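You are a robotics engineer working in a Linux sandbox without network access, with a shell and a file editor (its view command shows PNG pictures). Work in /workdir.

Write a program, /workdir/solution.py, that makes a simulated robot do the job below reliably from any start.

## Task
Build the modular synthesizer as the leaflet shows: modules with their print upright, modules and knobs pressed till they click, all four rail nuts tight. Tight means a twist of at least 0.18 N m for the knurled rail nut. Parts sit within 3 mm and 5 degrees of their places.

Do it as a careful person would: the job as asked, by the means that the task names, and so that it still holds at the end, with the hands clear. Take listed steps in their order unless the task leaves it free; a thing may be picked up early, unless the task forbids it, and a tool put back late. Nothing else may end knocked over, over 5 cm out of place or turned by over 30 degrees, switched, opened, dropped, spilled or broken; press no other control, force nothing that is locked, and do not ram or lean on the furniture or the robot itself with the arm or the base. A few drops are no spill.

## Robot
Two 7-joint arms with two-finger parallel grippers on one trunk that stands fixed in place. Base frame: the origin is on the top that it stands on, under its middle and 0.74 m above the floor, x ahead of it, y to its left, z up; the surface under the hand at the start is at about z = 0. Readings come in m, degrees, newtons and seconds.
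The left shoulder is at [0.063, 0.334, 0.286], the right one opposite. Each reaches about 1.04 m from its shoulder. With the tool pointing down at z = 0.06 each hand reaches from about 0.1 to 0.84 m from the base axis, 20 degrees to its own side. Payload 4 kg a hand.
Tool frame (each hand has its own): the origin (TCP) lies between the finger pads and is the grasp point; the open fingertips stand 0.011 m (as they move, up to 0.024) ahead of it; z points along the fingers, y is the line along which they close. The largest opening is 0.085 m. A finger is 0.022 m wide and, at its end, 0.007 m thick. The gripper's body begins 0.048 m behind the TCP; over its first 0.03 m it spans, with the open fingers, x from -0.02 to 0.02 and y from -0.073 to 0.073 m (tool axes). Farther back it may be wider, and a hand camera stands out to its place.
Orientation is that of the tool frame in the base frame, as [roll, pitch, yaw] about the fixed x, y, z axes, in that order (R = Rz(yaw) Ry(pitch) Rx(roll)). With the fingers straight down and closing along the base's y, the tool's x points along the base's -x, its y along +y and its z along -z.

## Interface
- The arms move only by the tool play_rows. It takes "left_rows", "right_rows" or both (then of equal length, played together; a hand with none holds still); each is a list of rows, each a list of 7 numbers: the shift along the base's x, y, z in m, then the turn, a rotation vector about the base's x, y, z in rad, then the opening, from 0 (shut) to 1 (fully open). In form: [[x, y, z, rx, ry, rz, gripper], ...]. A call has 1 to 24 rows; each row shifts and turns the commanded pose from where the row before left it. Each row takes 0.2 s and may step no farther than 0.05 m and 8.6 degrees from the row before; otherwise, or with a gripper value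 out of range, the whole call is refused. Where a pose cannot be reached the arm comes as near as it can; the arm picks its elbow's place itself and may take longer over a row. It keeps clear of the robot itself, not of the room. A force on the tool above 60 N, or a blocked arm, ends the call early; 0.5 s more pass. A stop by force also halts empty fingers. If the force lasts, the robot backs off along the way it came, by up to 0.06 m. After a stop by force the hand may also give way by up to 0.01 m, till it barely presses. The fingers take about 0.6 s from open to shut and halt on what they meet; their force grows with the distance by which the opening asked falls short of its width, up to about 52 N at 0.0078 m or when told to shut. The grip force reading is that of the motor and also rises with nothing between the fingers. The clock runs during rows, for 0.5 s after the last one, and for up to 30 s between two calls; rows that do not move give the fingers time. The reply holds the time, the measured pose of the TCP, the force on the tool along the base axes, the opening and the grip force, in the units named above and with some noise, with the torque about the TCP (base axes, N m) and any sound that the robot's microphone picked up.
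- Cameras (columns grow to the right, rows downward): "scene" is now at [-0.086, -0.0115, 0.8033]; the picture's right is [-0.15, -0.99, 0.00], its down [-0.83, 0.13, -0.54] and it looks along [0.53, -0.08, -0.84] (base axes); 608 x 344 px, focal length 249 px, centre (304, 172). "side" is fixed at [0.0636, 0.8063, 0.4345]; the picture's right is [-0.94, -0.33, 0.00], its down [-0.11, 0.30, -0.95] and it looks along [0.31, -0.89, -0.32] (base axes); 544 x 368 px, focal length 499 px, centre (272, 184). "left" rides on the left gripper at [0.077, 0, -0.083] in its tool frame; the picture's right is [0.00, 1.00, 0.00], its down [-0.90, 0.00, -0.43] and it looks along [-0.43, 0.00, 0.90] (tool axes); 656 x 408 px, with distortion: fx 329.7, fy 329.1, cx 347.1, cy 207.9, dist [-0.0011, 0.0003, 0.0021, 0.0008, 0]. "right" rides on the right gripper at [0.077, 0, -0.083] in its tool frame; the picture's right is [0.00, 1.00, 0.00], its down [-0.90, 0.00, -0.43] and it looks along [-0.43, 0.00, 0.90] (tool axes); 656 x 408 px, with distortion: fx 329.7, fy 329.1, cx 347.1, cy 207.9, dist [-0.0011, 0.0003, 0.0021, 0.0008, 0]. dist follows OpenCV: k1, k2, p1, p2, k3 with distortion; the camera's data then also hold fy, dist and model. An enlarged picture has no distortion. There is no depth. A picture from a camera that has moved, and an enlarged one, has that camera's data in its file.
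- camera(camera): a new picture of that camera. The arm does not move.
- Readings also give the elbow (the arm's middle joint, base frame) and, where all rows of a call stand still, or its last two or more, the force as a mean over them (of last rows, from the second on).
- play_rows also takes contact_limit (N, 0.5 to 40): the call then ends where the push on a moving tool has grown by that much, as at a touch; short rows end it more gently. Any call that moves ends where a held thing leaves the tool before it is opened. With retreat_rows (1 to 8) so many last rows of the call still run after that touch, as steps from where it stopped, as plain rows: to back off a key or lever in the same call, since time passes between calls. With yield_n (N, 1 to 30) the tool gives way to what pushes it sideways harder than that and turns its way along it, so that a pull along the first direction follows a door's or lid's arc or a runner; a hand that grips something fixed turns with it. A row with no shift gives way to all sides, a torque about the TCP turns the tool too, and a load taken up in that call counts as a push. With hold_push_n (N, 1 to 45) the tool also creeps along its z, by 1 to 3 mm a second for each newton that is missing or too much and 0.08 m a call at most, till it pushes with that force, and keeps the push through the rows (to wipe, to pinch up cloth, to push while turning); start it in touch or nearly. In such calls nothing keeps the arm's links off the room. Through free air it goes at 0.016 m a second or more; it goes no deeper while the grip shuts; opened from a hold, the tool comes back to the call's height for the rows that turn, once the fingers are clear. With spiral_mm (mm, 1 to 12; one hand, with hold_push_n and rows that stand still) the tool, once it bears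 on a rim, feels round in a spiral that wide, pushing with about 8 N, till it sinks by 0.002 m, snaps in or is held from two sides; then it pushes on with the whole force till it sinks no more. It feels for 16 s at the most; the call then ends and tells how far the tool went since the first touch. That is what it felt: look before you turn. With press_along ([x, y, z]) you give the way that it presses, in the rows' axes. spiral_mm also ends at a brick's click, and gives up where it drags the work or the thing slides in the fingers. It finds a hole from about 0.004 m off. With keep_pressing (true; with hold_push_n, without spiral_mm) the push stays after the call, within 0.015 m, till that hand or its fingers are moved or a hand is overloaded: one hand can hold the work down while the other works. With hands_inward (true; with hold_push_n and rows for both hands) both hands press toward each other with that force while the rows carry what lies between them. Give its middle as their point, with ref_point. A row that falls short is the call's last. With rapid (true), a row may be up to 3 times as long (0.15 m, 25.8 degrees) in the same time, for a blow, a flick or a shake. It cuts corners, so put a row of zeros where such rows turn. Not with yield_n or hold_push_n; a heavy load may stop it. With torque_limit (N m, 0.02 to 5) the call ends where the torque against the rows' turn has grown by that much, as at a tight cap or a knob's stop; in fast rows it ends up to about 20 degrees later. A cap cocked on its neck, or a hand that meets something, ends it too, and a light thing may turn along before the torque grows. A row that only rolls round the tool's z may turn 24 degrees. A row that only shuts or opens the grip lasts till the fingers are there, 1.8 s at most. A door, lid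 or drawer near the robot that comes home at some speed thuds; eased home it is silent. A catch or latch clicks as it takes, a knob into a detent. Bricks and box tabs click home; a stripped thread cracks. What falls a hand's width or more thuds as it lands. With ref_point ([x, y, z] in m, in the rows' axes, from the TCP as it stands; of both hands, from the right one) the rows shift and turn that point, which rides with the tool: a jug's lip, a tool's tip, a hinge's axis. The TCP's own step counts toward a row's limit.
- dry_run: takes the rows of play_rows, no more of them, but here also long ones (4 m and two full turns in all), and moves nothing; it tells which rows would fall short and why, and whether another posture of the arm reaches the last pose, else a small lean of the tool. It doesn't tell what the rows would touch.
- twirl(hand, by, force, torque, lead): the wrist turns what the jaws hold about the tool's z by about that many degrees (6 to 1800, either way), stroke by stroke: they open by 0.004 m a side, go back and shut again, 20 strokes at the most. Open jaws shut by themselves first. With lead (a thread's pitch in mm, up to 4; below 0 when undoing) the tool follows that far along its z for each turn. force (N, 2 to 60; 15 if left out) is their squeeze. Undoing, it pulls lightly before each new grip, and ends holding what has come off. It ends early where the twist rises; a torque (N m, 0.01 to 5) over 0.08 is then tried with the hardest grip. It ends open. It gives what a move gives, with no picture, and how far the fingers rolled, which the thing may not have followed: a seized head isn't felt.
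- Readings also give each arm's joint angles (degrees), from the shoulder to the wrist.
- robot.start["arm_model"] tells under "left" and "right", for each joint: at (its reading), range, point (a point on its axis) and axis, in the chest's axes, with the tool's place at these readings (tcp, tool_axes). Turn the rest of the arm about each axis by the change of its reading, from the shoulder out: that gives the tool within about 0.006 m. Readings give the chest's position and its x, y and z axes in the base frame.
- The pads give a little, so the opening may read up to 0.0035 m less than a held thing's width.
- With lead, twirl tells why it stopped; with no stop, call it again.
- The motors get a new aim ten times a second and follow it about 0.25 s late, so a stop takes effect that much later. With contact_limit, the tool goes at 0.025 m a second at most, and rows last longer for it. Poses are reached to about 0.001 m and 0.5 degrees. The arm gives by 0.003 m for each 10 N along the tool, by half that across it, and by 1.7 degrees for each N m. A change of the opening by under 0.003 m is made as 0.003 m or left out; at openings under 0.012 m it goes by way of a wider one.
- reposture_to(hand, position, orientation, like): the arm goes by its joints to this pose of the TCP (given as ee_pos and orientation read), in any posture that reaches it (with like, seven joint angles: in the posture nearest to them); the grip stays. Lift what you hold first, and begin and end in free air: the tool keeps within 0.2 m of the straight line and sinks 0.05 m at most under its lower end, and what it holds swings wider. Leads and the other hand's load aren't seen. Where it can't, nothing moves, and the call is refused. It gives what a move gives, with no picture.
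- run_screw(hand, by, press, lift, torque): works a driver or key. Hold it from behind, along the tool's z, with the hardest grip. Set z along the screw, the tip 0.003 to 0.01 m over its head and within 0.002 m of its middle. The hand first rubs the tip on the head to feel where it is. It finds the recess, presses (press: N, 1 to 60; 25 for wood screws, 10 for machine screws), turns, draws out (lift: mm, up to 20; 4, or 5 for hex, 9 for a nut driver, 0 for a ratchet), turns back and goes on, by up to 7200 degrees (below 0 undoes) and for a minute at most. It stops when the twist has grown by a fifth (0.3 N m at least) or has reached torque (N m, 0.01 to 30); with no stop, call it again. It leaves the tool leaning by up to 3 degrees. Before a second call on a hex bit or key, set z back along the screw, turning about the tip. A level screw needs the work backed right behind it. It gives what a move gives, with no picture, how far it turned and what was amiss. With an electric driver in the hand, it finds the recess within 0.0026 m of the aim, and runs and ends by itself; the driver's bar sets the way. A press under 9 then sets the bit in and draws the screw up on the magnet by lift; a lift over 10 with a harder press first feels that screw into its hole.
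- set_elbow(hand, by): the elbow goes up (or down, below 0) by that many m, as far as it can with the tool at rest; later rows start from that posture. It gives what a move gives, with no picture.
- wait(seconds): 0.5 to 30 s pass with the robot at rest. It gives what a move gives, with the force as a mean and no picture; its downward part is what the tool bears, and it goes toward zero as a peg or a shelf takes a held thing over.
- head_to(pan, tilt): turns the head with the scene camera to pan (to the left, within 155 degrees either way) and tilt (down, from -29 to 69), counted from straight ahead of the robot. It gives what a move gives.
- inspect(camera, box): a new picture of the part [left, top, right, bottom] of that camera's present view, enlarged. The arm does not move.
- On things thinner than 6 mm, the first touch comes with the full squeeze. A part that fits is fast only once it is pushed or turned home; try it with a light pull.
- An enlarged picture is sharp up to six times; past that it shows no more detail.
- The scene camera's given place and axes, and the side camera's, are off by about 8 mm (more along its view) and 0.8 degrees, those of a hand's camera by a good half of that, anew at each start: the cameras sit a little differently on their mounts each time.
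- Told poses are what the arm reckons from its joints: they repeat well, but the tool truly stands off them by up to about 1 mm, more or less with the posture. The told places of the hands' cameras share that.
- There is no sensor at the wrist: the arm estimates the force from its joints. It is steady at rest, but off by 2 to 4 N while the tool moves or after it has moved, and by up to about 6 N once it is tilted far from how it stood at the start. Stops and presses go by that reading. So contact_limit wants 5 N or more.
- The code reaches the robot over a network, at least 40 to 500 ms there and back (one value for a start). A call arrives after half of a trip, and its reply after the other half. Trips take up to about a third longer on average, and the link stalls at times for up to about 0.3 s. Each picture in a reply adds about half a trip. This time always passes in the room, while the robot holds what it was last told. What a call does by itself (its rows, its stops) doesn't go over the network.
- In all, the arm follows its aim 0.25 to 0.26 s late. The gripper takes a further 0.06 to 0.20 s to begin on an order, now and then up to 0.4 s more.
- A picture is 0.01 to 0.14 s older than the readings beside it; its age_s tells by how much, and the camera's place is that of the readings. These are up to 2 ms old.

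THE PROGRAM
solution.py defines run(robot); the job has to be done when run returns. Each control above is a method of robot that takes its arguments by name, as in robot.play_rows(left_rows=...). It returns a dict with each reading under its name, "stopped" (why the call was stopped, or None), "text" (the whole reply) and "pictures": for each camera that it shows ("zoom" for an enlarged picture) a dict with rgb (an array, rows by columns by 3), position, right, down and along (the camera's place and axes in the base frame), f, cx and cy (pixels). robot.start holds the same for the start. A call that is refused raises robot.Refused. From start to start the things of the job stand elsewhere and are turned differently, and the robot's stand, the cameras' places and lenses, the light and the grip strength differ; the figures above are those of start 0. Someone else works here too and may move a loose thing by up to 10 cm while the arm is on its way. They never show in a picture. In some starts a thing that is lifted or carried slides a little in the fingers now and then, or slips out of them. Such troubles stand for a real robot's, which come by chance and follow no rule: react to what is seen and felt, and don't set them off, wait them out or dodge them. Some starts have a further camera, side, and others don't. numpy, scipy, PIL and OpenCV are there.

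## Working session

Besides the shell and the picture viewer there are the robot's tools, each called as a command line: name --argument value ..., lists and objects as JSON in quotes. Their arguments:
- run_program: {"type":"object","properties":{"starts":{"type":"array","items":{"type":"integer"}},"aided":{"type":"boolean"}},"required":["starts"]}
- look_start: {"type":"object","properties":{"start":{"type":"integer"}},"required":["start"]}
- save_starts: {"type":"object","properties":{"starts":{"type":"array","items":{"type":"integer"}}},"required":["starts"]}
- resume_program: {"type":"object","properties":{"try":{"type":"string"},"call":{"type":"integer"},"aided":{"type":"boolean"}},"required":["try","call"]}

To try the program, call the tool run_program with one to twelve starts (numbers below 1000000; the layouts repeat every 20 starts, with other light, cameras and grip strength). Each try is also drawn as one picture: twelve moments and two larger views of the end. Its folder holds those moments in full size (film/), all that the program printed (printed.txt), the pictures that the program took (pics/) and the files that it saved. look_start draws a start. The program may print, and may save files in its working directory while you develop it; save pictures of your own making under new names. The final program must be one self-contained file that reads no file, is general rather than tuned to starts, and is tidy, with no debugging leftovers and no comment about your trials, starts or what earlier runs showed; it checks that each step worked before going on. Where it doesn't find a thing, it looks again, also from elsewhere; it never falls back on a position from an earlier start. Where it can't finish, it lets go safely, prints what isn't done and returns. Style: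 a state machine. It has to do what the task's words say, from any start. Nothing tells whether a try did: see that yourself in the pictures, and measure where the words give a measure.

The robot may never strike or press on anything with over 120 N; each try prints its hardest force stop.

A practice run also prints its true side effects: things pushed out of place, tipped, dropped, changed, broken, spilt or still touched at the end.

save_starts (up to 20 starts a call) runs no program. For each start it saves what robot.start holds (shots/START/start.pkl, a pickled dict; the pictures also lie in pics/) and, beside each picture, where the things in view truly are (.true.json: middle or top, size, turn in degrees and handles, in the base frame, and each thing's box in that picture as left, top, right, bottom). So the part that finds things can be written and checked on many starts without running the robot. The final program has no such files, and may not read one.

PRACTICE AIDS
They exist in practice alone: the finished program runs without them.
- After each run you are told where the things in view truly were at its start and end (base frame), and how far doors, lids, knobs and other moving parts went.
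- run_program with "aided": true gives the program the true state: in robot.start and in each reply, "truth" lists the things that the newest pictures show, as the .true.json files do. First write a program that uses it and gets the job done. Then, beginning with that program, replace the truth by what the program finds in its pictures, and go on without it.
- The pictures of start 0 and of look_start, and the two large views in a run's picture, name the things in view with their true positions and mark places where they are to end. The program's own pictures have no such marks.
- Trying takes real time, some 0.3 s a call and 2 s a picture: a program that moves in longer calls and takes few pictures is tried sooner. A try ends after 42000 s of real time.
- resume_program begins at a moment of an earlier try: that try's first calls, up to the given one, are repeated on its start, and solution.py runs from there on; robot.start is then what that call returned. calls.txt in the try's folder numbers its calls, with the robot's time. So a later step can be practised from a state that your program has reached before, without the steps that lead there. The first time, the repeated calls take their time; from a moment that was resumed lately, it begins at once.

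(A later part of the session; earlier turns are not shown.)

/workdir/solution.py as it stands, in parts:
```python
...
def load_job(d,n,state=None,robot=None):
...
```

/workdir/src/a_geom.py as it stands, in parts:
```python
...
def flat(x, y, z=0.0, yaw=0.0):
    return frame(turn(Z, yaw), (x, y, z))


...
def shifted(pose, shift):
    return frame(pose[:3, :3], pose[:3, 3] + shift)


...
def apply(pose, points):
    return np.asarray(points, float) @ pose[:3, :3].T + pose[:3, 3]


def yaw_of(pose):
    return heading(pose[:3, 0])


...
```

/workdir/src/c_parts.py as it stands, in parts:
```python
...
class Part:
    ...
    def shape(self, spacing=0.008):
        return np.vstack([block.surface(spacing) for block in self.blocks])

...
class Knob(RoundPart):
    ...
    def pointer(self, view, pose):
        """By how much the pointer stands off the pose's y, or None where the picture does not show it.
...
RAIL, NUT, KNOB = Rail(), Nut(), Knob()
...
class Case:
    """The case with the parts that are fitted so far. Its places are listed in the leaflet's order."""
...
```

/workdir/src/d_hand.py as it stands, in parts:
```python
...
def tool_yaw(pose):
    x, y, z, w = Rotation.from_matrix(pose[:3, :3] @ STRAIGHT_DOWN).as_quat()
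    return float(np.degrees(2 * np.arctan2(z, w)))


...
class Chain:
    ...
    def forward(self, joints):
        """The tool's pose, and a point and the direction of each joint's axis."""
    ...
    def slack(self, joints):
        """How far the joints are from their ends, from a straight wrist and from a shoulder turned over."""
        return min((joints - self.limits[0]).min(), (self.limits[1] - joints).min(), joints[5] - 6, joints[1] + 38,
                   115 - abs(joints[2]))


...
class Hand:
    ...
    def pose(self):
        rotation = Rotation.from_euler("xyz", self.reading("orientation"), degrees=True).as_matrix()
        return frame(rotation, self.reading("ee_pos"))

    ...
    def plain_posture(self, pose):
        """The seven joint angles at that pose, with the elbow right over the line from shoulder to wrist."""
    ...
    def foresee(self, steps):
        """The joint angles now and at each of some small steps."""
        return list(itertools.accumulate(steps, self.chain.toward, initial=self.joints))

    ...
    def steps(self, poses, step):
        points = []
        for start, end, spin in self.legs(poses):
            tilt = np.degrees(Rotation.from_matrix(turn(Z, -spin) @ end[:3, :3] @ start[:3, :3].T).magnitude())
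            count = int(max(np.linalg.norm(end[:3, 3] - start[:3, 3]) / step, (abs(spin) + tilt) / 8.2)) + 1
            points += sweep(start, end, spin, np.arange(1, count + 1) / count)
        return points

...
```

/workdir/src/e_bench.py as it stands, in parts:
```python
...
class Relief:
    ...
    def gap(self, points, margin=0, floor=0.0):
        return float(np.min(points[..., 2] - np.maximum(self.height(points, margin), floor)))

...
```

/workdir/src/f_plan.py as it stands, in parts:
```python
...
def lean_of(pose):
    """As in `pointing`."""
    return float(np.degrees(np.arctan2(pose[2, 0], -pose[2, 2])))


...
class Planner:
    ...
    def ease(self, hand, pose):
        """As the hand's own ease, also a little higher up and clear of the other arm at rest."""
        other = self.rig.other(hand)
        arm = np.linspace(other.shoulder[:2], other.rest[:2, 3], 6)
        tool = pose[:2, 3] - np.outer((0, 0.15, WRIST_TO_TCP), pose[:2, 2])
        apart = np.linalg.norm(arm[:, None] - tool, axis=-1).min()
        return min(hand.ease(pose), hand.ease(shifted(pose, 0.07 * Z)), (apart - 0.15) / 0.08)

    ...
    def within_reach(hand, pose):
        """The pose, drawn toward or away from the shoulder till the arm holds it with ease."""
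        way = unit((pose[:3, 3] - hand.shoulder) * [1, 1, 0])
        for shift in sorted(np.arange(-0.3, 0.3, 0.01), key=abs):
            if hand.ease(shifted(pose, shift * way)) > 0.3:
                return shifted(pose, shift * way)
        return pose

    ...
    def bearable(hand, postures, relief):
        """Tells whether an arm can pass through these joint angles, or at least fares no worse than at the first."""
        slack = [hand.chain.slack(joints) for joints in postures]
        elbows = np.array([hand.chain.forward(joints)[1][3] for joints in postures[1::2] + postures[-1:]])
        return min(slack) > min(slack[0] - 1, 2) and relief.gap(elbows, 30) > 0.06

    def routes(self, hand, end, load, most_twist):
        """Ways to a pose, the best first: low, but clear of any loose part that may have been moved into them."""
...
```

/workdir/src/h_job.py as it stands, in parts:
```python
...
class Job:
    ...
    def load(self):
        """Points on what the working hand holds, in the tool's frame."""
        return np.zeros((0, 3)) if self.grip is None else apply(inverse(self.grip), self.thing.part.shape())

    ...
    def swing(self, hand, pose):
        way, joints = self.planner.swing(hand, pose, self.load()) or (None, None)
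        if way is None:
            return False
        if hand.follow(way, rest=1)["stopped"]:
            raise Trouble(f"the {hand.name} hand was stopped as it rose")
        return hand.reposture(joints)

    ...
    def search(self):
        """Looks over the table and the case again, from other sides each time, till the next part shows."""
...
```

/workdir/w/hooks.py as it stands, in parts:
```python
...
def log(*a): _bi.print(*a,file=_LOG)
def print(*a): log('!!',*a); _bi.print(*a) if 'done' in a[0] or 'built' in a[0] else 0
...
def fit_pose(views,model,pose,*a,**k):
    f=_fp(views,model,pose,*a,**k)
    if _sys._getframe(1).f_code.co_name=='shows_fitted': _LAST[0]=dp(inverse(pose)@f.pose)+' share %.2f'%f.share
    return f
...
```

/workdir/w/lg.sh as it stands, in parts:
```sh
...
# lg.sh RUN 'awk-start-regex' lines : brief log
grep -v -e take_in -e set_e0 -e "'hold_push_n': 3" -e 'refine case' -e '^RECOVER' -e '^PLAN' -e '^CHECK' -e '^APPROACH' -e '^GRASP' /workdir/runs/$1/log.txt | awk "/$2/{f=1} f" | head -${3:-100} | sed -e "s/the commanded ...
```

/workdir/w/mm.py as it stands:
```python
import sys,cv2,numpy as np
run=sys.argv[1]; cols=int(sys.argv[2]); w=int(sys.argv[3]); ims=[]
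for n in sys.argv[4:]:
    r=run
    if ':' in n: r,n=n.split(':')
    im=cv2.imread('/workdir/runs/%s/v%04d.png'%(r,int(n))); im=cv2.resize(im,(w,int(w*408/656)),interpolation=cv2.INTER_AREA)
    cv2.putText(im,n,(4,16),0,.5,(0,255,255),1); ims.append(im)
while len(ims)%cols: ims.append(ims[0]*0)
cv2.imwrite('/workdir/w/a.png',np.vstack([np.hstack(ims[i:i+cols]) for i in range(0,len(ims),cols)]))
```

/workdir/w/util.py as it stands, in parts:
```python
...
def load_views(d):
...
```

```bash
cd /workdir && grep -n -e 'measure.*knob .*\[1[6-9][0-9]' -e 'measure.*knob \[2[01][0-9].[0-9] -3' runs/020_start70/log.txt | cut -c1-150; sed -n 625,638p runs/020_start70/log.txt | cut -c1-220;  sed -n 713,722p runs/020_start70/log.txt | cut -c1-220; python w/mm.py 020_start70 3 480 922 926 929 1036 1044 1048 1052 1074 1078 2>&1 | tail -1
```

```text
539:    measure v[804] knob [186.6 -365.5 9.1] yaw 178.73 tilt 95.22 share 0.88 
541:    measure v[804, 808] knob [186.9 -365.5 9.5] yaw 178.72 tilt 94.85 share 0.41 (4.6s)
546:    measure v[813] knob [162.6 -64.2 -0.0] yaw 0.00 tilt 0.00 share 0.87 (3.1s)
636:    measure v[926] knob [186.4 -365.4 8.2] yaw 178.67 tilt 95.36 share 0.89 
637:    measure v[926, 929] knob [187.0 -365.4 9.6] yaw 179.21 tilt 94.72 share 0.43 (3.7s)
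641:    measure v[933] knob [162.4 -64.1 -0.0] yaw -0.00 tilt 0.00 share 0.87 (3.6s)
707:    measure v[1019] knob [177.5 -47.4 0.0] yaw -0.00 tilt 0.00 share 0.05 
711:    measure v[1023] knob [183.0 -77.3 20.5] yaw 90.42 tilt 92.71 share 0.27 (3.5s)
   [914 t2183.2] l play_5 {'hold_push_n': 7, 'spiral_mm': 4} p[342.9 165.8 89.4] o[-179.3, -0.6, -3.4] F[0.8, 3.1, 1.7] w0.0196 stopped in row 5 (left hand): it sank and bears again, or is held from two sides ['the left 
PRESS [914 t2183 real 3674] offsets [-0.2 0.2 1.1]
   [915 t2184.9] l play_5 {'hold_push_n': 15} p[342.6 165.9 88.1] o[-179.3, -0.6, -3.4] F[-1.6, 5.5, 11.5] w0.0196  ['heard: snap']
RELEASE [915 t2185 real 3679] offsets [-0.5 0.3 -0.2]
   [916 t2186.4] l play_4 {'hold_push_n': 3} p[342.6 165.9 88.1] o[-179.4, -0.6, -3.4] F[0.7, 4.1, 2.6] w0.0196  
CHECK [917 t2188 real 3686] 
    refine case v919 [304.4 112.6 11.1] yaw 86.28 tilt 0.26 moved [0.3 -0.2 -0.3] yaw -0.01 share 0.86 doubt 0.12 
    shows_fitted v920 lower knob of the envelope module True [0.2 0.5 0.0][-0. -0. -0.] share 0.82 
CHOOSE [920 t2190 real 3689] l elbow 0.69 j[ 16  17 -18 121   9  42 -36]
FIND [920 t2190 real 3689] knob [185.1 -375.4 6.0]
    take_in v925 kn0.6(186,-376) kn1.0(161,-69) kn0.2(166,-64) 
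    measure v[926] knob [186.4 -365.4 8.2] yaw 178.67 tilt 95.36 share 0.89 
    measure v[926, 929] knob [187.0 -365.4 9.6] yaw 179.21 tilt 94.72 share 0.43 (3.7s)
CHOOSE [929 t2203 real 3733] r elbow 0.70 j[ -6   7  26 138   4  44  29]
SEARCH [1023 t2368 real 4031] 
   [1027 t2380.0] l set_e0 {} p[354.5 599.8 279.4] o[179.9, 0.0, 40.0] F[0.9, 0.8, 0.2] w0.0848  [array([-14,  15,  37,  96,  -9,  71,  13], dtype=int32)]
   [1031 t2390.0] r set_e0 {} p[98.0 -182.2 211.6] o[180.0, -22.1, -0.1] F[0.3, -0.1, 1.0] w0.0852  [array([  93,  -10,  -19,  139,   19,   60, -123], dtype=int32)]
    take_in v1032  
   [1036 t2402.3] r set_e0 {} p[452.9 -403.0 280.2] o[179.9, 0.1, -40.0] F[-0.7, 0.1, 1.3] w0.0852  [array([ 18,  15,  37,  96,  -9,  71, -18], dtype=int32)]
    take_in v1040  
   [1041] dry: left hand would fall short: row 2 (row 2: the arm would meet the robot's body; short by 0.065 m and 0.0 degrees; another posture of the arm reaches the last pose)
   [1045 t2423.7] l set_e0 {} p[355.1 599.1 279.5] o[-180.0, 0.1, 40.2] F[0.9, 0.1, 0.3] w0.0848  [array([-14,  15,  37,  96,  -9,  71,  13], dtype=int32)]
    take_in v1048 kn0.4(339,-31) kn0.3(249,-29) 
CHOOSE [1048 t2427 real 4074] r elbow 0.70 j[ 53  -9  -6 139  27  41 -78]
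```

```bash
cd /workdir && python w/mm.py 020_start70 3 480 803 804 808 926 929 1032 1040 1048 1074
```

```text
(no output)
```

View /workdir/w/a.png

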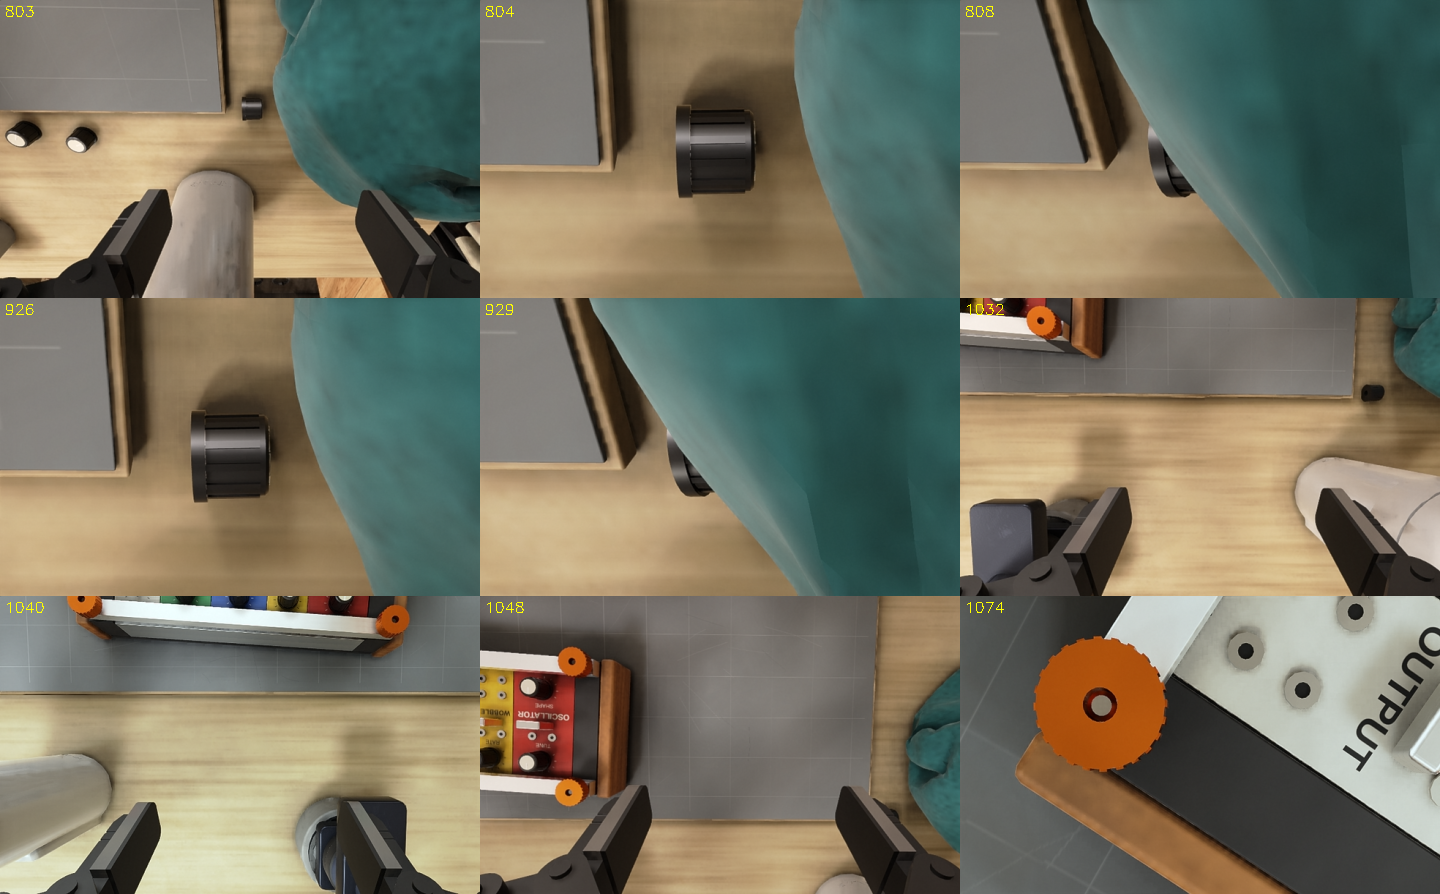

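```bash
cd /workdir && cat w/util.py | head -60; cat > w/t1.py <<'E'
exec(open('w/util.py').read())
job,st,n=load_job('runs/020_start70',83,'FIND')
h=job.rig.right; print(st,n,h.joints,h.pose[:3,3],tool_yaw(h.pose),lean_of(h.pose),h.rest[:3,3],tool_yaw(h.rest),h.ease(h.pose))
P=job.planner
for tw in (45,np.inf): print(tw,len(P.routes(h,h.rest,job.load(),tw)))
print(P.swing(h,h.rest,job.load()))
relief=job.bench.relief(); shape=P.shape(h,job.load())
for clearance in (0.16, 0.24, 0.34):
    high = [shifted(pose, Z * max(0.0, clearance - apply(pose, shape)[:, 2].min())) for pose in (h.pose, h.rest)]
    way, goal = [high[0], P.within_reach(h, high[0])], h.plain_posture(P.within_reach(h, high[1]))
    rising = h.foresee(h.steps(way, 0.02))
    postures = list(np.linspace(rising[-1], goal, 16))
    print(np.int32(rising[-1]),np.int32(goal),[round(relief.gap(apply(h.chain.forward(j)[0], shape), 12),2) for j in postures],P.bearable(h,postures,relief),h.chain.slack(goal))
    print([np.int32(1000*h.chain.forward(j)[0][:3,3]).tolist() for j in postures[::3]])
print(job.bench.mat[:3,3],yaw_of(job.bench.mat))
print([round(relief.gap(h.chain.forward(j)[1][3][None],30),2) for j in postures])
E
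python w/t1.py
```

```text
import pickle,sys,glob
for f in sorted(glob.glob('/workdir/src/[a-z]_*.py')): exec(compile(open(f).read(),f,'exec'))
exec(open('/workdir/w/snap.py').read())
np.set_printoptions(precision=4,suppress=True,linewidth=200)
NOM=frame(np.array([[0,-.90283,-.43],[1,0,0],[0,-.43,.90283]]),(0.0769,0,-0.083))
def told(p): return frame(Rotation.from_matrix(np.array([p['right'],p['down'],p['along']]).T).as_matrix(),p['position'])
def draw(view,edges,img=None,k=2,col=(0,255,0)):
    if img is None: img=cv2.resize((view.rgb[:,:,::-1]*255).astype(np.uint8),None,fx=k,fy=k,interpolation=cv2.INTER_CUBIC)
    P=edges.points if hasattr(edges,'points') else edges
    for u in view.project(P): cv2.circle(img,(int((u[0]+.5)*k*16-8),int((u[1]+.5)*k*16-8)),16,col,-1,cv2.LINE_AA,4)
    return img
def grid(ims,cols,W=None,name='/workdir/w/a.png'):
    if W: ims=[cv2.resize(i,(W,int(W*i.shape[0]/i.shape[1])),interpolation=cv2.INTER_AREA) for i in ims]
    h=max(i.shape[0] for i in ims); w=max(i.shape[1] for i in ims)
    ims=[np.pad(i,((0,h-i.shape[0]),(0,w-i.shape[1]),(0,0))) for i in ims]
    while len(ims)%cols: ims.append(np.zeros_like(ims[0]))
    cv2.imwrite(name,np.vstack([np.hstack(ims[i:i+cols]) for i in range(0,len(ims),cols)]))
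def fit_dims(views,model,d0,free,pose=np.eye(4),reaches=(.002,.001,.0006),blockers=()):
    """model(d,eye)->Edges with constant count per view"""
    x=np.zeros(len(free))
    def D(x):
        d=dict(d0)
        for k,v in zip(free,x): d[k]=d0[k]+v*(1e-3 if not k.startswith('a') else 1)
        return d
    for reach in reaches:
        T=[]
        for v in views:
            eye=apply(inverse(pose),v.eye); e=model(D(x),eye); keep=v.sees(apply(pose,e.points),blockers,margin=5)
            if keep.sum()>3: t=Trace(v,e[keep],pose,reach); T.append((v,eye,keep,t)+t.peaks())
        def res(x): return np.concatenate([robust((t.offset_of(v.project(apply(pose,model(D(x),eye).points[keep])))-off)[found],max(.7,.3*reach*t.scale)) for v,eye,keep,t,off,found in T]+[x*.02])
        R=least_squares(res,x,max_nfev=30); x=R.x
    d=D(x); print({k:round(float(d[k])*(1000 if not k.startswith('a') else 1),2) for k in free},'med',round(np.median(abs(R.fun)),3),len(R.fun))
    return d
def ln(a,b,o,t,n=12): return line(a,b,o,t,np.linalg.norm(np.subtract(a,b))/(n+.5))
def rc(x0,x1,y0,y1,z,t): return ln((x0,y0,z),(x1,y0,z),-Y,t)+ln((x0,y1,z),(x1,y1,z),Y,t)+ln((x0,y0,z),(x0,y1,z),-X,t)+ln((x1,y0,z),(x1,y1,z),X,t)
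def rectify(view,pose,z,x0,x1,y0,y1,res=.0002):
    xs,ys=np.meshgrid(np.arange(x0,x1,res),np.arange(y1,y0,-res))
    im=(view.colours(apply(pose,np.stack([xs,ys,0*xs+z],-1)))[:,:,::-1]*255).astype(np.uint8).copy()
    for t in np.arange(np.ceil(x0*100),x1*100): c=int((t/100-x0)/res); cv2.line(im,(c,0),(c,8),(0,255,255)); cv2.putText(im,'%d'%(t*10),(c+2,18),0,.35,(0,255,255))
    for t in np.arange(np.ceil(y0*100),y1*100): c=int((y1-t/100)/res); cv2.line(im,(0,c),(8,c),(0,255,255)); cv2.putText(im,'%d'%(t*10),(10,c+4),0,.35,(0,255,255))
    return im
def rundir(n):
    return sorted(glob.glob('/workdir/runs/%03d_*'%n))[-1]
def load_views(d):
    out={}; f=open(d+'/views.pkl','rb')
    while True:
        try: m=pickle.load(f)
        except EOFError: break
        im=cv2.imread(d+'/v%04d.png'%m['n'])
        if im is None: continue
        v=View(dict(rgb=im[:,:,::-1],f=m['focal'][0],cx=m['centre'][0]+.5,cy=m['centre'][1]+.5),m['pose'],[b.moved(m['tool']) for b in finger_blocks(m['width'],.0015)])
        v.tool=m['tool']; v.tag=m['tag']; v.n=m['n']; v.meta=m; out[m['n']]=v
    return out
def truth(s):
    import json
    th={}
    for f in glob.glob(f'/workdir/shots/{s%20}/pics/*.true.json'):
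        for t in json.load(open(f))['things']: th[(t['name'],tuple(t['centre']))]=t
    return list(th.values())
import re
State.FIND 83 [-93.6 -25.    3.6 135.4 -21.3  73.1 103.4] [ 0.1557 -0.448   0.2709] 179.76130499710507 21.90012080228371 [ 0.4532 -0.4023  0.28  ] 140.0 0.30614476833821536
45 0
inf 0
None
[-93 -24   3 135 -21  73 103] [-10  14   0  95   0  70 -29] [-0.04, -0.01, 0.15, 0.15, 0.16, -0.82, -0.84, -0.84, -0.84, -0.84, -0.84, -0.84, -0.81, 0.16, 0.16, 0.2] True 46.29301169372954
[[155, -448, 270], [175, -472, 283], [220, -493, 291], [288, -496, 293], [371, -467, 290], [453, -401, 280]]
[-93 -24   3 135 -21  73 103] [-10  14   0  95   0  70 -29] [-0.04, -0.01, 0.15, 0.15, 0.16, -0.82, -0.84, -0.84, -0.84, -0.84, -0.84, -0.84, -0.81, 0.16, 0.16, 0.2] True 46.29301169372954
[[155, -448, 270], [175, -472, 283], [220, -493, 291], [288, -496, 293], [371, -467, 290], [453, -401, 280]]
[-93 -27   2 120 -20  89  96] [-10  12   0  84   0  83 -29] [0.04, 0.07, 0.23, 0.24, 0.24, -0.74, -0.76, -0.76, -0.76, -0.77, -0.77, -0.77, -0.74, 0.24, 0.23, 0.27] True 33.782785322450806
[[155, -447, 353], [176, -473, 364], [222, -493, 370], [290, -495, 370], [372, -467, 363], [453, -401, 350]]
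[0.3605 0.1003 0.011 ] 0.05851228113766719
[0.66, 0.67, 0.67, 0.68, 0.69, 0.34, 0.35, 0.35, 0.35, 0.36, 0.36, 0.36, 0.36, 0.35, 0.35, 0.35]
```

```bash
cd /workdir && grep -n -B32 'v873' runs/020_start54/log.txt | grep -e pointer -e in_hand -e 'grasp ' -e measure -e SEAT -e "hold_push\|contact_l" -e '!!' -e STAGE | sed -e 's/ real [0-9]*//' | cut -c1-250; echo; grep -n -B45 'v850' runs/020_start58/log.txt | grep -e pointer -e in_hand -e 'grasp ' -e measure -e SEAT -e "hold_push\|contact_l" -e '!!' -e STAGE| sed -e 's/ real [0-9]*//' | cut -c1-250
```

```text
553-    pointer v834 0 
555-    in_hand v838 [-0.1 0.0 0.0][-0.  0.  0.] share 0.63 
556-    pointer v838 0 
557-   [839 t1975.6] r play_9 {'contact_limit': 11} p[385.9 -414.0 39.8] o[180.0, 24.0, -29.9] F[-0.1, -1.4, 2.4] w0.0192  
561-    measure v[847] knob [380.6 -411.2 11.0] yaw 0.00 tilt 0.00 share 0.87 
562-    pointer v847 49 
564-    grasp right cost 1.2 direct True lean 0 yaw 139 
568-   [853 t1995.1] r play_8 {'contact_limit': 10} p[379.2 -410.8 39.6] o[180.0, -0.2, -40.5] F[3.4, -0.8, 1.0] w0.0284  
571-    in_hand v861 [0.1 -0.1 0.0][-0. -0. -0.] share 0.82 
572-    pointer v861 -1 
574-SEAT [862 t2011] upper knob of the filter module offsets [-1.3 -1.5 -0.1]
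575-   [864 t2015.6] r play_7 {'contact_limit': 6} p[387.1 -152.6 88.8] o[179.9, -0.1, -180.0] F[2.6, -0.2, 4.5] w0.0184  
576-   [865 t2017.2] r play_5 {'hold_push_n': 7} p[387.1 -152.3 88.7] o[179.9, 0.0, -180.0] F[3.3, -0.4, 6.5] w0.0184  
578-   [866 t2018.9] r play_5 {'hold_push_n': 15} p[387.2 -152.3 88.6] o[179.8, 0.0, -179.9] F[1.1, -0.2, 15.6] w0.0184  
579-   [867 t2020.6] r play_5 {'hold_push_n': 25} p[387.3 -152.3 88.4] o[179.7, 0.1, -179.9] F[-0.9, -1.4, 24.8] w0.0184  
580-   [868 t2022.2] r play_5 {'hold_push_n': 35} p[387.3 -152.3 85.1] o[179.8, 0.2, -179.9] F[-2.3, -2.4, 34.3] w0.0188  ['heard: snap']
582-   [869 t2023.7] r play_4 {'hold_push_n': 3} p[387.3 -152.2 85.1] o[179.9, 0.1, -180.0] F[4.9, -0.2, 2.4] w0.0188  

554-   [798 t1853.5] r play_8 {'contact_limit': 10} p[479.1 -188.9 39.9] o[179.8, 0.1, 6.9] F[-2.4, -1.1, 0.9] w0.0281  
556-    in_hand v804 [-0.7 0.1 -0.0][-0.  0. -0.] share 0.83 
557-    pointer v804 0 
559-SEAT [805 t1860] upper knob of the envelope module offsets [-0.6 -0.3 0.0]
560-   [807 t1863.9] r play_7 {'contact_limit': 6} p[385.9 -306.0 98.0] o[179.8, 0.5, -0.2] F[0.6, -2.0, 0.5] w0.0197 stopped in row 4 (right hand): TOUCH 
561-   [808 t1872.6] r play_5 {'hold_push_n': 7, 'spiral_mm': 4} p[385.7 -306.2 89.6] o[-179.5, 0.2, 0.2] F[-0.6, 0.6, 1.8] w0.0197 stopped in row 5 (right hand): it sank and bears again, or is held from two sides ['the right tool went since the firs
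563-   [809 t1874.1] r play_5 {'hold_push_n': 15} p[385.8 -306.1 89.3] o[-179.6, 0.2, 0.2] F[-3.3, 0.0, 14.0] w0.0197  
564-   [810 t1875.7] r play_5 {'hold_push_n': 25} p[385.2 -306.1 88.3] o[-179.7, 0.2, 0.2] F[-7.0, -0.3, 22.3] w0.0197  ['heard: snap']
566-   [811 t1877.1] r play_4 {'hold_push_n': 3} p[385.1 -306.2 88.4] o[-179.6, 0.2, 0.2] F[-1.4, 0.1, 0.7] w0.0197  
573-    measure v[820] knob [273.7 -687.2 11.0] yaw 0.00 tilt 0.00 share 0.86 (3.6s)
574-    pointer v820 25 
576-    grasp right cost 4.8 direct True lean 0 yaw 105 
581-   [829 t1903.1] r play_8 {'contact_limit': 10} p[273.3 -685.2 41.7] o[179.9, 0.1, -74.9] F[0.0, -1.1, 0.3] w0.0281  
584-    in_hand v837 [-0.1 0.0 -0.0][-0.  0. -0.] share 0.86 
585-    pointer v837 0 
587-SEAT [838 t1917] lower knob of the filter module offsets [0.7 -0.7 -0.0]
588-   [841 t1922.8] r play_7 {'contact_limit': 6} p[315.7 -252.7 91.3] o[-180.0, -0.2, 169.8] F[0.5, -1.3, 0.6] w0.0192 stopped in row 7 (right hand): TOUCH 
589-   [842 t1924.3] r play_5 {'hold_push_n': 7} p[316.0 -252.5 91.3] o[-180.0, -0.2, 169.9] F[-0.5, -1.5, 6.6] w0.0192  
591-   [843 t1925.9] r play_5 {'hold_push_n': 15} p[316.2 -252.5 91.2] o[-180.0, -0.2, 169.9] F[-1.8, -2.3, 15.5] w0.0192  
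592-   [844 t1927.5] r play_5 {'hold_push_n': 25} p[316.1 -252.7 90.6] o[-180.0, 0.0, 169.9] F[-2.1, -2.6, 24.0] w0.0192  
593-   [845 t1929.0] r play_5 {'hold_push_n': 35} p[316.3 -253.0 85.4] o[-179.9, 0.0, 169.9] F[-1.7, -4.1, 30.7] w0.0189  ['heard: snap']
595-   [846 t1930.4] r play_4 {'hold_push_n': 3} p[316.3 -253.0 85.4] o[-180.0, 0.0, 169.8] F[2.9, -2.2, 3.2] w0.0189  
```

```bash
cd /workdir && cat w/t_kyaw.py; cat > w/t_kyaw2.py <<'E'
exec(open('/workdir/w/util.py').read())
for d in sys.argv[1:]:
    V=load_views(d); L=open(d+'/log.txt').read().split('\n'); out=[]
    for i,l in enumerate(L):
        m=re.match(r'\s+shows_fitted v(\d+) (.*knob.*) True',l)
        if not m: continue
        n=int(m.group(1)); j=max(k for k in range(i) if L[k].startswith('SEAT'))
        pushes=[(int(re.search(r"'hold_push_n': (\d+)",x).group(1)),float(re.search(r'p\[\S+ \S+ (\S+)\]',x).group(1)),float(re.search(r' w(0\.\d+)',x).group(1))) for x in L[j:i] if 'hold_push_n' in x]
        c=re.search(r'case v\d+ \[(\S+) (\S+) (\S+)\] yaw (\S+)',L[i-1]); cp=flat(*[float(c.group(k))/1000 for k in (1,2,3)],float(c.group(4)))
        pl=[p for p in Case().places if p.label==m.group(2)][0]; g=cp@pl.pose
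        f=fit_pose([V[n]],KNOB.edges,g,(0.001,0.001,0,0,0,0.2),(),(0.002,0.001,0.0006))
        a=KNOB.pointer(V[n],f.pose)
        out.append('%dN dz%.1f w%.1f %s'%(pushes[-2][0],pushes[0][1]-pushes[-2][1],1000*pushes[0][2],'None' if a is None else '%+.0f'%a))
    print(d[-2:],' | '.join(out))
E
python w/t_kyaw2.py runs/020_start*
```

```text
exec(open('w/util.py').read())
# pointer error of each fitted knob, from the check picture
for d in sys.argv[1:]:
    V=load_views(d); J=list_jobs(d); out=[]
    for n,v in V.items():
        if v.tag!='check': continue
        jj=[j for j in J if j[0]<n and j[1]=='CHECK'][-1]; job,st,_=load_job(d,jj[0],'CHECK')
        if job.place.part is not KNOB: continue
        goal=job.case.pose@job.place.pose
        f=fit_pose([v],KNOB.edges,goal,(0.001,0.001,0,0,0,0.2),(),(0.002,0.001,0.0006)); t=KNOB.pointer(v,f.pose)
        out.append('v%d:%s%s'%(n,'?' if t is None else '%.0f'%t,'*' if len(job.thing.symmetry)>1 else ''))
    print(d[-2:],' '.join(out))
52 
53 35N dz1.1 w19.6 -1 | 25N dz1.4 w19.6 -1 | 35N dz1.7 w19.6 +1 | 25N dz1.1 w19.6 -0 | 15N dz1.4 w19.6 +0 | 25N dz1.1 w19.6 -1 | 25N dz1.4 w19.6 -0 | 35N dz1.5 w19.6 +2
54 15N dz1.4 w19.6 -0 | 25N dz1.1 w19.6 +0 | 25N dz1.4 w19.6 +2 | 35N dz1.6 w19.6 +1 | 35N dz3.6 w18.4 -20 | 25N dz1.2 w19.6 -2 | 25N dz1.0 w19.6 -2 | 35N dz1.8 w19.6 +0
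55 35N dz1.6 w19.6 +1 | 25N dz0.9 w19.6 +1 | 15N dz1.0 w19.6 -0 | 35N dz1.5 w19.6 +0 | 25N dz1.2 w19.6 -2 | 25N dz1.2 w19.6 +0 | 25N dz1.0 w19.6 +1 | 35N dz2.3 w19.6 -0
56 
57 35N dz1.1 w19.6 -0 | 25N dz1.1 w19.6 -0 | 25N dz1.6 w19.6 -2 | 25N dz1.3 w19.6 -1 | 25N dz1.3 w19.6 +0 | 25N dz1.0 w19.6 -0 | 35N dz2.4 w19.6 -0 | 35N dz2.4 w19.6 -2
58 15N dz1.6 w19.7 -1 | 35N dz2.5 w19.7 +0 | 25N dz1.3 w19.7 +1 | 35N dz5.9 w19.2 +10 | 25N dz1.7 w19.7 +2 | 35N dz1.7 w19.7 -2 | 15N dz1.2 w19.7 -3 | 35N dz3.0 w19.7 +1
59 35N dz1.4 w19.6 +1 | 25N dz1.1 w19.6 +2 | 25N dz1.2 w19.6 +1 | 35N dz1.5 w19.6 +1 | 35N dz2.6 w19.6 +2 | 15N dz1.0 w19.6 -1 | 35N dz2.2 w19.6 +1 | 25N dz1.7 w19.6 -2
63 35N dz2.8 w19.8 +0 | 25N dz1.0 w19.8 -2 | 25N dz0.9 w19.8 -0 | 25N dz1.0 w19.8 -2 | 35N dz1.4 w19.8 -1 | 35N dz2.9 w19.8 +1 | 25N dz1.3 w19.8 -1 | 25N dz1.1 w19.8 -0
67 35N dz1.6 w19.7 -0 | 25N dz1.1 w19.7 -1 | 25N dz1.4 w19.7 +0 | 25N dz1.3 w19.7 -0 | 25N dz1.2 w19.7 +1 | 35N dz1.7 w19.7 -0 | 25N dz1.1 w19.7 -0 | 35N dz1.5 w19.7 -1
68 25N dz1.0 w19.6 +1 | 15N dz0.9 w19.6 -1 | 15N dz1.2 w19.6 -1 | 25N dz1.3 w19.6 +0 | 35N dz1.6 w19.6 +0 | 25N dz1.1 w19.6 -1 | 35N dz2.8 w19.6 -0 | 15N dz1.1 w19.6 +0
70 25N dz1.0 w19.6 -1 | 25N dz0.9 w19.6 -1 | 15N dz1.2 w19.6 +1 | 35N dz2.0 w19.6 +1 | 35N dz1.7 w19.6 +0 | 15N dz1.3 w19.6 +2 | 15N dz1.2 w19.6 +1
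```

```bash
cd /workdir && python - <<'E'
exec(open('w/util.py').read())
for d,ns in (('runs/020_start54',range(845,875)),('runs/020_start58',range(820,852))):
    V=load_views(d); print([(n,V[n].tag,V[n].meta['width']) for n in ns if n in V])
E
python w/mm.py 020_start54 3 480 847 861 873 020_start58:820 020_start58:837 020_start58:850
```

```text
[(846, 'find', 0.0852), (847, 'find', 0.0852), (851, 'approach', 0.0284), (861, 'sight_load', 0.0196), (862, 'sight_case', 0.0196), (872, 'sight_case', 0.0264), (873, 'check', 0.0264)]
[(820, 'find', 0.0848), (825, 'approach', 0.0281), (837, 'sight_load', 0.0192), (838, 'sight_case', 0.0192), (849, 'sight_case', 0.0265), (850, 'check', 0.0265)]
```

View /workdir/w/a.png

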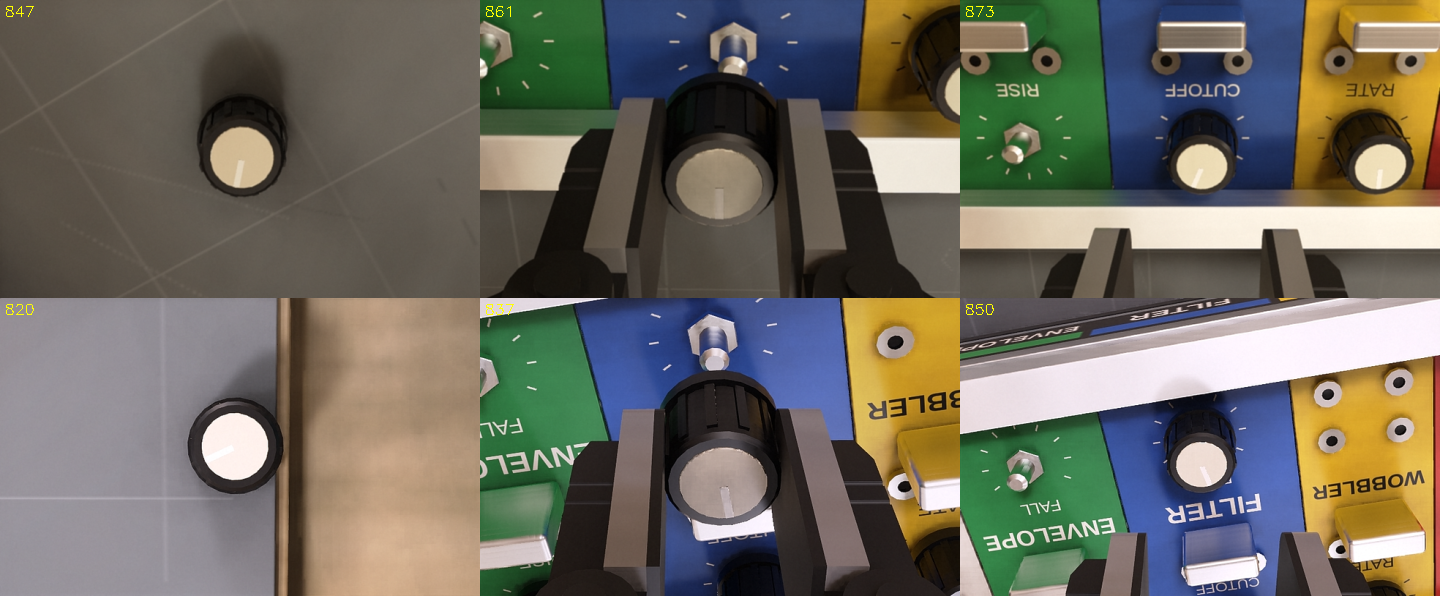

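```bash
cd /workdir && python - <<'E'
import re,glob,collections
R=collections.defaultdict(list)
for f in sorted(glob.glob('runs/020_start*/log.txt')):
    L=open(f).read().split('\n')
    for i,l in enumerate(L):
        if l.startswith('SEAT') and 'knob' in l:
            cy=[float(re.search(r'yaw (\S+)',x).group(1)) for x in L[i-3:i] if 'refine case' in x][-1]
            m=re.search(r'o\[\S+ \S+ (\S+)\].* w(0\.\d+)',[x for x in L[i:i+4] if 'contact_limit' in x][0])
            a=(float(m.group(1))-cy-90+90)%180-90
            R[round(abs(a)/5)*5].append(round(1000*float(m.group(2)),1))
for k in sorted(R): print(k,collections.Counter(R[k]))
S=[]
for f in sorted(glob.glob('runs/020_start*/log.txt')):
    for l in open(f):
        m=re.search(r'in_hand (v\d+) \[(\S+) (\S+) (\S+)\]\[(.*)\] share (\S+)',l)
        if m:
            sl=max(abs(float(m.group(k))) for k in (2,4)); ro=abs(float(m.group(5).split()[1])); sh=float(m.group(6))
            if sl>.5 or ro>.5 or sh<.55: S.append('%s %s slide %.1f rot %.0f share %.2f'%(f[14:16],m.group(1),sl,ro,sh))
print(len(S)); print(' | '.join(S))
E
for s in 58 59; do n=$(grep -n '!! stage' runs/020_start$s/log.txt | head -1 | cut -d: -f1); sed -n "$((n-12)),$((n+3))p" runs/020_start$s/log.txt | grep -v take_in | sed -e 's/ real [0-9]*//' | cut -c1-170; done; grep -n '!!' runs/020_start58/log.txt | cut -c1-70 | tr '\n' ' '
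```

```text
0 Counter({19.6: 53, 19.7: 15, 19.8: 8, 18.4: 1})
5 Counter({19.6: 1})
10 Counter({19.2: 1})
15 Counter({18.9: 1})
59
53 v105 slide 0.0 rot 0 share 0.37 | 53 v359 slide 0.7 rot 0 share 0.98 | 53 v556 slide 0.6 rot 0 share 0.95 | 54 v114 slide 0.0 rot 0 share 0.46 | 54 v147 slide 0.9 rot 4 share 0.67 | 54 v214 slide 5.5 rot 2 share 0.90 | 54 v302 slide 3.1 rot 2 share 0.76 | 54 v308 slide 2.9 rot 5 share 0.90 | 54 v684 slide 0.6 rot 4 share 0.84 | 55 v851 slide 2.8 rot 26 share 0.76 | 55 v854 slide 4.7 rot 25 share 0.87 | 56 v110 slide 0.8 rot 0 share 0.83 | 56 v183 slide 3.9 rot 1 share 0.82 | 56 v393 slide 6.5 rot 11 share 0.30 | 56 v394 slide 7.6 rot 30 share 0.36 | 56 v396 slide 3.3 rot 4 share 0.30 | 56 v398 slide 0.0 rot 0 share 0.20 | 56 v400 slide 0.0 rot 0 share 0.18 | 56 v402 slide 0.0 rot 0 share 0.20 | 56 v653 slide 4.3 rot 6 share 0.67 | 56 v657 slide 5.0 rot 8 share 0.95 | 57 v111 slide 0.0 rot 0 share 0.33 | 57 v254 slide 0.1 rot 0 share 0.53 | 57 v822 slide 0.1 rot 0 share 0.41 | 58 v180 slide 1.2 rot 0 share 1.00 | 58 v381 slide 0.6 rot 0 share 1.00 | 58 v480 slide 0.6 rot 0 share 0.95 | 58 v584 slide 5.4 rot 11 share 0.60 | 58 v657 slide 5.8 rot 11 share 0.84 | 58 v691 slide 0.6 rot 0 share 0.80 | 58 v719 slide 0.6 rot 0 share 0.83 | 58 v774 slide 7.0 rot 2 share 0.83 | 58 v804 slide 0.7 rot 0 share 0.83 | 58 v902 slide 0.7 rot 0 share 0.86 | 58 v1010 slide 0.7 rot 0 share 0.67 | 59 v202 slide 0.0 rot 0 share 0.41 | 59 v662 slide 5.5 rot 11 share 0.82 | 59 v968 slide 1.8 rot 4 share 0.97 | 63 v101 slide 0.1 rot 0 share 0.41 | 63 v164 slide 1.1 rot 4 share 0.63 | 63 v202 slide 0.0 rot 0 share 0.52 | 63 v237 slide 1.5 rot 0 share 0.77 | 63 v272 slide 3.4 rot 1 share 0.74 | 63 v780 slide 0.7 rot 0 share 0.87 | 63 v899 slide 8.3 rot 3 share 0.82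 | 63 v903 slide 7.6 rot 5 share 0.97 | 67 v218 slide 0.1 rot 0 share 0.28 | 67 v219 slide 0.1 rot 0 share 0.25 | 67 v223 slide 6.2 rot 0 share 1.00 | 67 v934 slide 0.3 rot 4 share 0.86 | 68 v145 slide 0.3 rot 0 share 0.52 | 68 v209 slide 1.2 rot 1 share 0.81 | 68 v252 slide 0.8 rot 0 share 0.87 | 68 v691 slide 0.7 rot 0 share 0.76 | 68 v886 slide 0.7 rot 0 share 0.83 | 68 v917 slide 0.6 rot 0 share 0.85 | 68 v951 slide 2.7 rot 28 share 0.81 | 70 v258 slide 0.0 rot 0 share 0.48 | 70 v600 slide 1.6 rot 0 share 1.00
   [571 t1481.8] r set_e0 {} p[380.0 -596.5 70.1] o[-180.0, 0.2, 46.5] F[-1.0, -0.8, -0.7] w0.0853  [array([-34,  33,   7, 110,  -6,  35,  92], dtype=int32)]
    refine v573 moved [-0.7 -0.8 0.0] yaw 0.00 share 0.88 
GRASP [573 t1483] 
   [577 t1489.8] r play_8 {'contact_limit': 10} p[379.2 -597.4 39.5] o[-179.8, 0.0, 46.7] F[0.1, -1.2, 0.4] w0.0284  
ALIGN [580 t1494] 
   [583 t1500.9] r set_e0 {} p[385.8 -153.4 119.9] o[179.6, -0.3, 179.9] F[1.1, -2.4, 0.3] w0.0197  [array([ 11,  25, -21, 115,  13,  40, 138], dtype=int32)]
    in_hand v584 [4.2 -0.4 -5.4][  0.   -11.06   0.  ] share 0.60 
    pointer v584 0 
    refine case v585 [349.8 -250.0 11.0] yaw -90.17 tilt 0.23 moved [0.4 -0.6 -0.6] yaw 0.09 share 0.86 doubt 0.11 
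STAGE [585 t1501] 
    in_hand v586 [0.0 -0.0 0.0][-0. -0.  0.] share 0.59 
    pointer v586 1 
!! stage: there is no room to set the knob down
RECOVER [586 t1501] 
ALIGN [587 t1506] 
STAGE [587 t1506] 
APPROACH [644 t1646] 
   [647 t1655.3] r set_e0 {} p[361.3 -469.7 70.9] o[179.9, 0.0, -150.4] F[2.5, 0.2, -0.5] w0.0852  [array([ -3,  28,  29, 127, -28,  30, -96], dtype=int32)]
    refine v649 moved [0.7 -0.1 0.0] yaw 0.00 share 0.92 
GRASP [649 t1657] 
   [655 t1667.0] r play_8 {'contact_limit': 10} p[360.9 -470.3 39.6] o[-179.8, -0.1, -150.8] F[2.4, -0.1, 0.0] w0.0283  
ALIGN [658 t1672] 
    in_hand v662 [4.0 0.1 -5.5][  0.   -11.14  -0.  ] share 0.82 
    pointer v662 4 
    refine case v663 [349.4 -249.9 11.1] yaw -90.19 tilt 0.24 moved [-0.4 -0.0 -0.2] yaw -0.03 share 0.92 doubt 0.10 
STAGE [663 t1678] 
    in_hand v664 [0.0 0.0 0.0][ 0. -0.  0.] share 0.81 
    pointer v664 1 
!! stage: there is no room to set the knob down
RECOVER [664 t1678] 
ALIGN [665 t1681] 
STAGE [665 t1681] 
360:!! stage: there is no room to set the knob down 366:!! stage: there is no room to set the knob down 372:!! stage: there is no room to set the knob down 377:!! stage: there is no room to set the knob down 382:!! stage: there is no room to set the knob down 435:!! stage: there is no room to set the knob down 441:!! stage: there is no room to set the knob down 447:!! stage: there is no room to set the knob down 452:!! stage: there is no room to set the knob down 457:!! stage: there is no room to set the knob down 532:!! seat: the knob did not go into its place 780:!! The synthesizer is built. 
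```

```bash
cd /workdir && python w/mm.py 020_start58 4 400 584 657 774 804 020_start59:662 020_start55:851 020_start63:899 020_start68:951 020_start57:822 020_start67:218 020_start67:223 020_start53:105; sed -n 377,392p runs/020_start58/log.txt | cut -c1-200;  sed -n 520,540p runs/020_start58/log.txt | cut -c1-220
```

```text
!! stage: there is no room to set the knob down
RECOVER [592 t1511 real 2577] 
STAGE [593 t1515 real 2581] 
    in_hand v594 [0.0 0.0 0.0][-0.  0.  0.] share 0.76 
    pointer v594 0 
!! stage: there is no room to set the knob down
RECOVER [594 t1515 real 2582] 
   [595 t1520.6] r play_24 {'contact_limit': 14} p[386.2 -153.7 184.3] o[179.6, -0.4, 179.9] F[-2.3, -1.8, 2.3] w0.0197  
   [596 t1525.9] r play_24 {'contact_limit': 14} p[386.4 -153.7 89.0] o[179.6, -0.3, 179.9] F[0.4, -2.3, 2.4] w0.0197  
   [597 t1527.2] r play_3 {'contact_limit': 14} p[386.7 -154.0 87.5] o[179.7, -0.3, 179.9] F[1.2, 0.0, 1.0] w0.0197 stopped in row 3 (right hand): TOUCH ['heard: snap']
CHOOSE [599 t1530 real 2602] r elbow 0.67 j[ 10  23 -23 114  12  44 138]
FIND [599 t1530 real 2602] knob [393.2 -434.2 16.5]
   [601 t1546.3] r repos0 {} p[406.6 -418.6 183.7] o[179.9, 0.1, -149.9] F[-2.0, 0.1, -0.1] w0.0284  [array([  8,  19, -25, 110,   9,  52, 141], dtype=int32), array([ -14,   15,    0,  113,    0,   51
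    take_in v605 kn1.0(393,-434) kn1.0(415,-689) kn1.0(294,-621) kn0.9(181,-431) kn0.9(221,-617) kn1.0(270,-689) kn0.9(204,-526) kn0.6(218,-535) kn1.0(382,-154) 
    measure v[606] knob [392.4 -437.6 11.0] yaw -0.00 tilt 0.00 share 0.83 (3.2s)
    pointer v606 180 
   [753 t1783.5] r set_e0 {} p[385.8 -305.9 121.3] o[-179.6, 0.1, -0.5] F[-1.1, -1.5, 1.7] w0.0189  [array([-14,  21, -22, 123,  12,  37, -17], dtype=int32)]
    in_hand v754 [-0.1 0.0 -0.0][ 0.  0. -0.] share 0.75 
    pointer v754 17 
    refine case v755 [349.4 -249.6 11.4] yaw -90.19 tilt 0.22 moved [0.2 0.3 0.1] yaw 0.07 share 0.85 doubt 0.12 
   [758 t1787.2] r set_e0 {} p[385.5 -204.2 122.4] o[179.8, -0.1, -17.3] F[-0.7, -1.0, -0.7] w0.0189  [array([  6,  22, -19, 119,  12,  39, -50], dtype=int32)]
    in_hand v759 [0.2 -0.1 0.0][-0.  0. -0.] share 0.78 
    pointer v759 1 
    refine case v760 [349.4 -249.8 11.5] yaw -90.28 tilt 0.27 moved [-0.0 -0.2 0.2] yaw -0.09 share 0.92 doubt 0.13 
SEAT [760 t1787 real 2964] upper knob of the wobbler module offsets [-0.1 -0.2 0.5]
   [766 t1796.0] r play_4 {} p[386.6 -203.7 106.1] o[179.8, 0.0, -17.2] F[-1.6, -2.4, 25.4] w0.0189  ['heard: snap']
   [769 t1800.1] r play_7 {'contact_limit': 6} p[386.3 -203.6 101.7] o[179.9, -0.3, -17.3] F[-0.6, -1.4, 1.0] w0.0189 stopped in row 4 (right hand): TOUCH 
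   [770 t1817.2] r play_5 {'hold_push_n': 7, 'spiral_mm': 4} p[385.7 -203.3 100.4] o[179.9, -0.6, -17.8] F[0.3, -3.8, 8.2] w0.0189  ['the right tool went since the first touch: [-0.0009, 0.0003, -0.0001]']
!! seat: the knob did not go into its place
RECOVER [770 t1817 real 3049] 
ALIGN [771 t1819 real 3052] 
    in_hand v774 [0.4 -0.0 -7.0][-0.   1.5 -0. ] share 0.83 
    pointer v774 4 
    refine case v775 [349.3 -250.0 11.5] yaw -90.26 tilt 0.30 moved [-0.1 -0.2 -0.0] yaw 0.02 share 0.92 doubt 0.12 
STAGE [775 t1821 real 3059] 
    in_hand v776 [-0.0 0.0 0.0][-0. -0. -0.] share 0.77 
    pointer v776 0 
```

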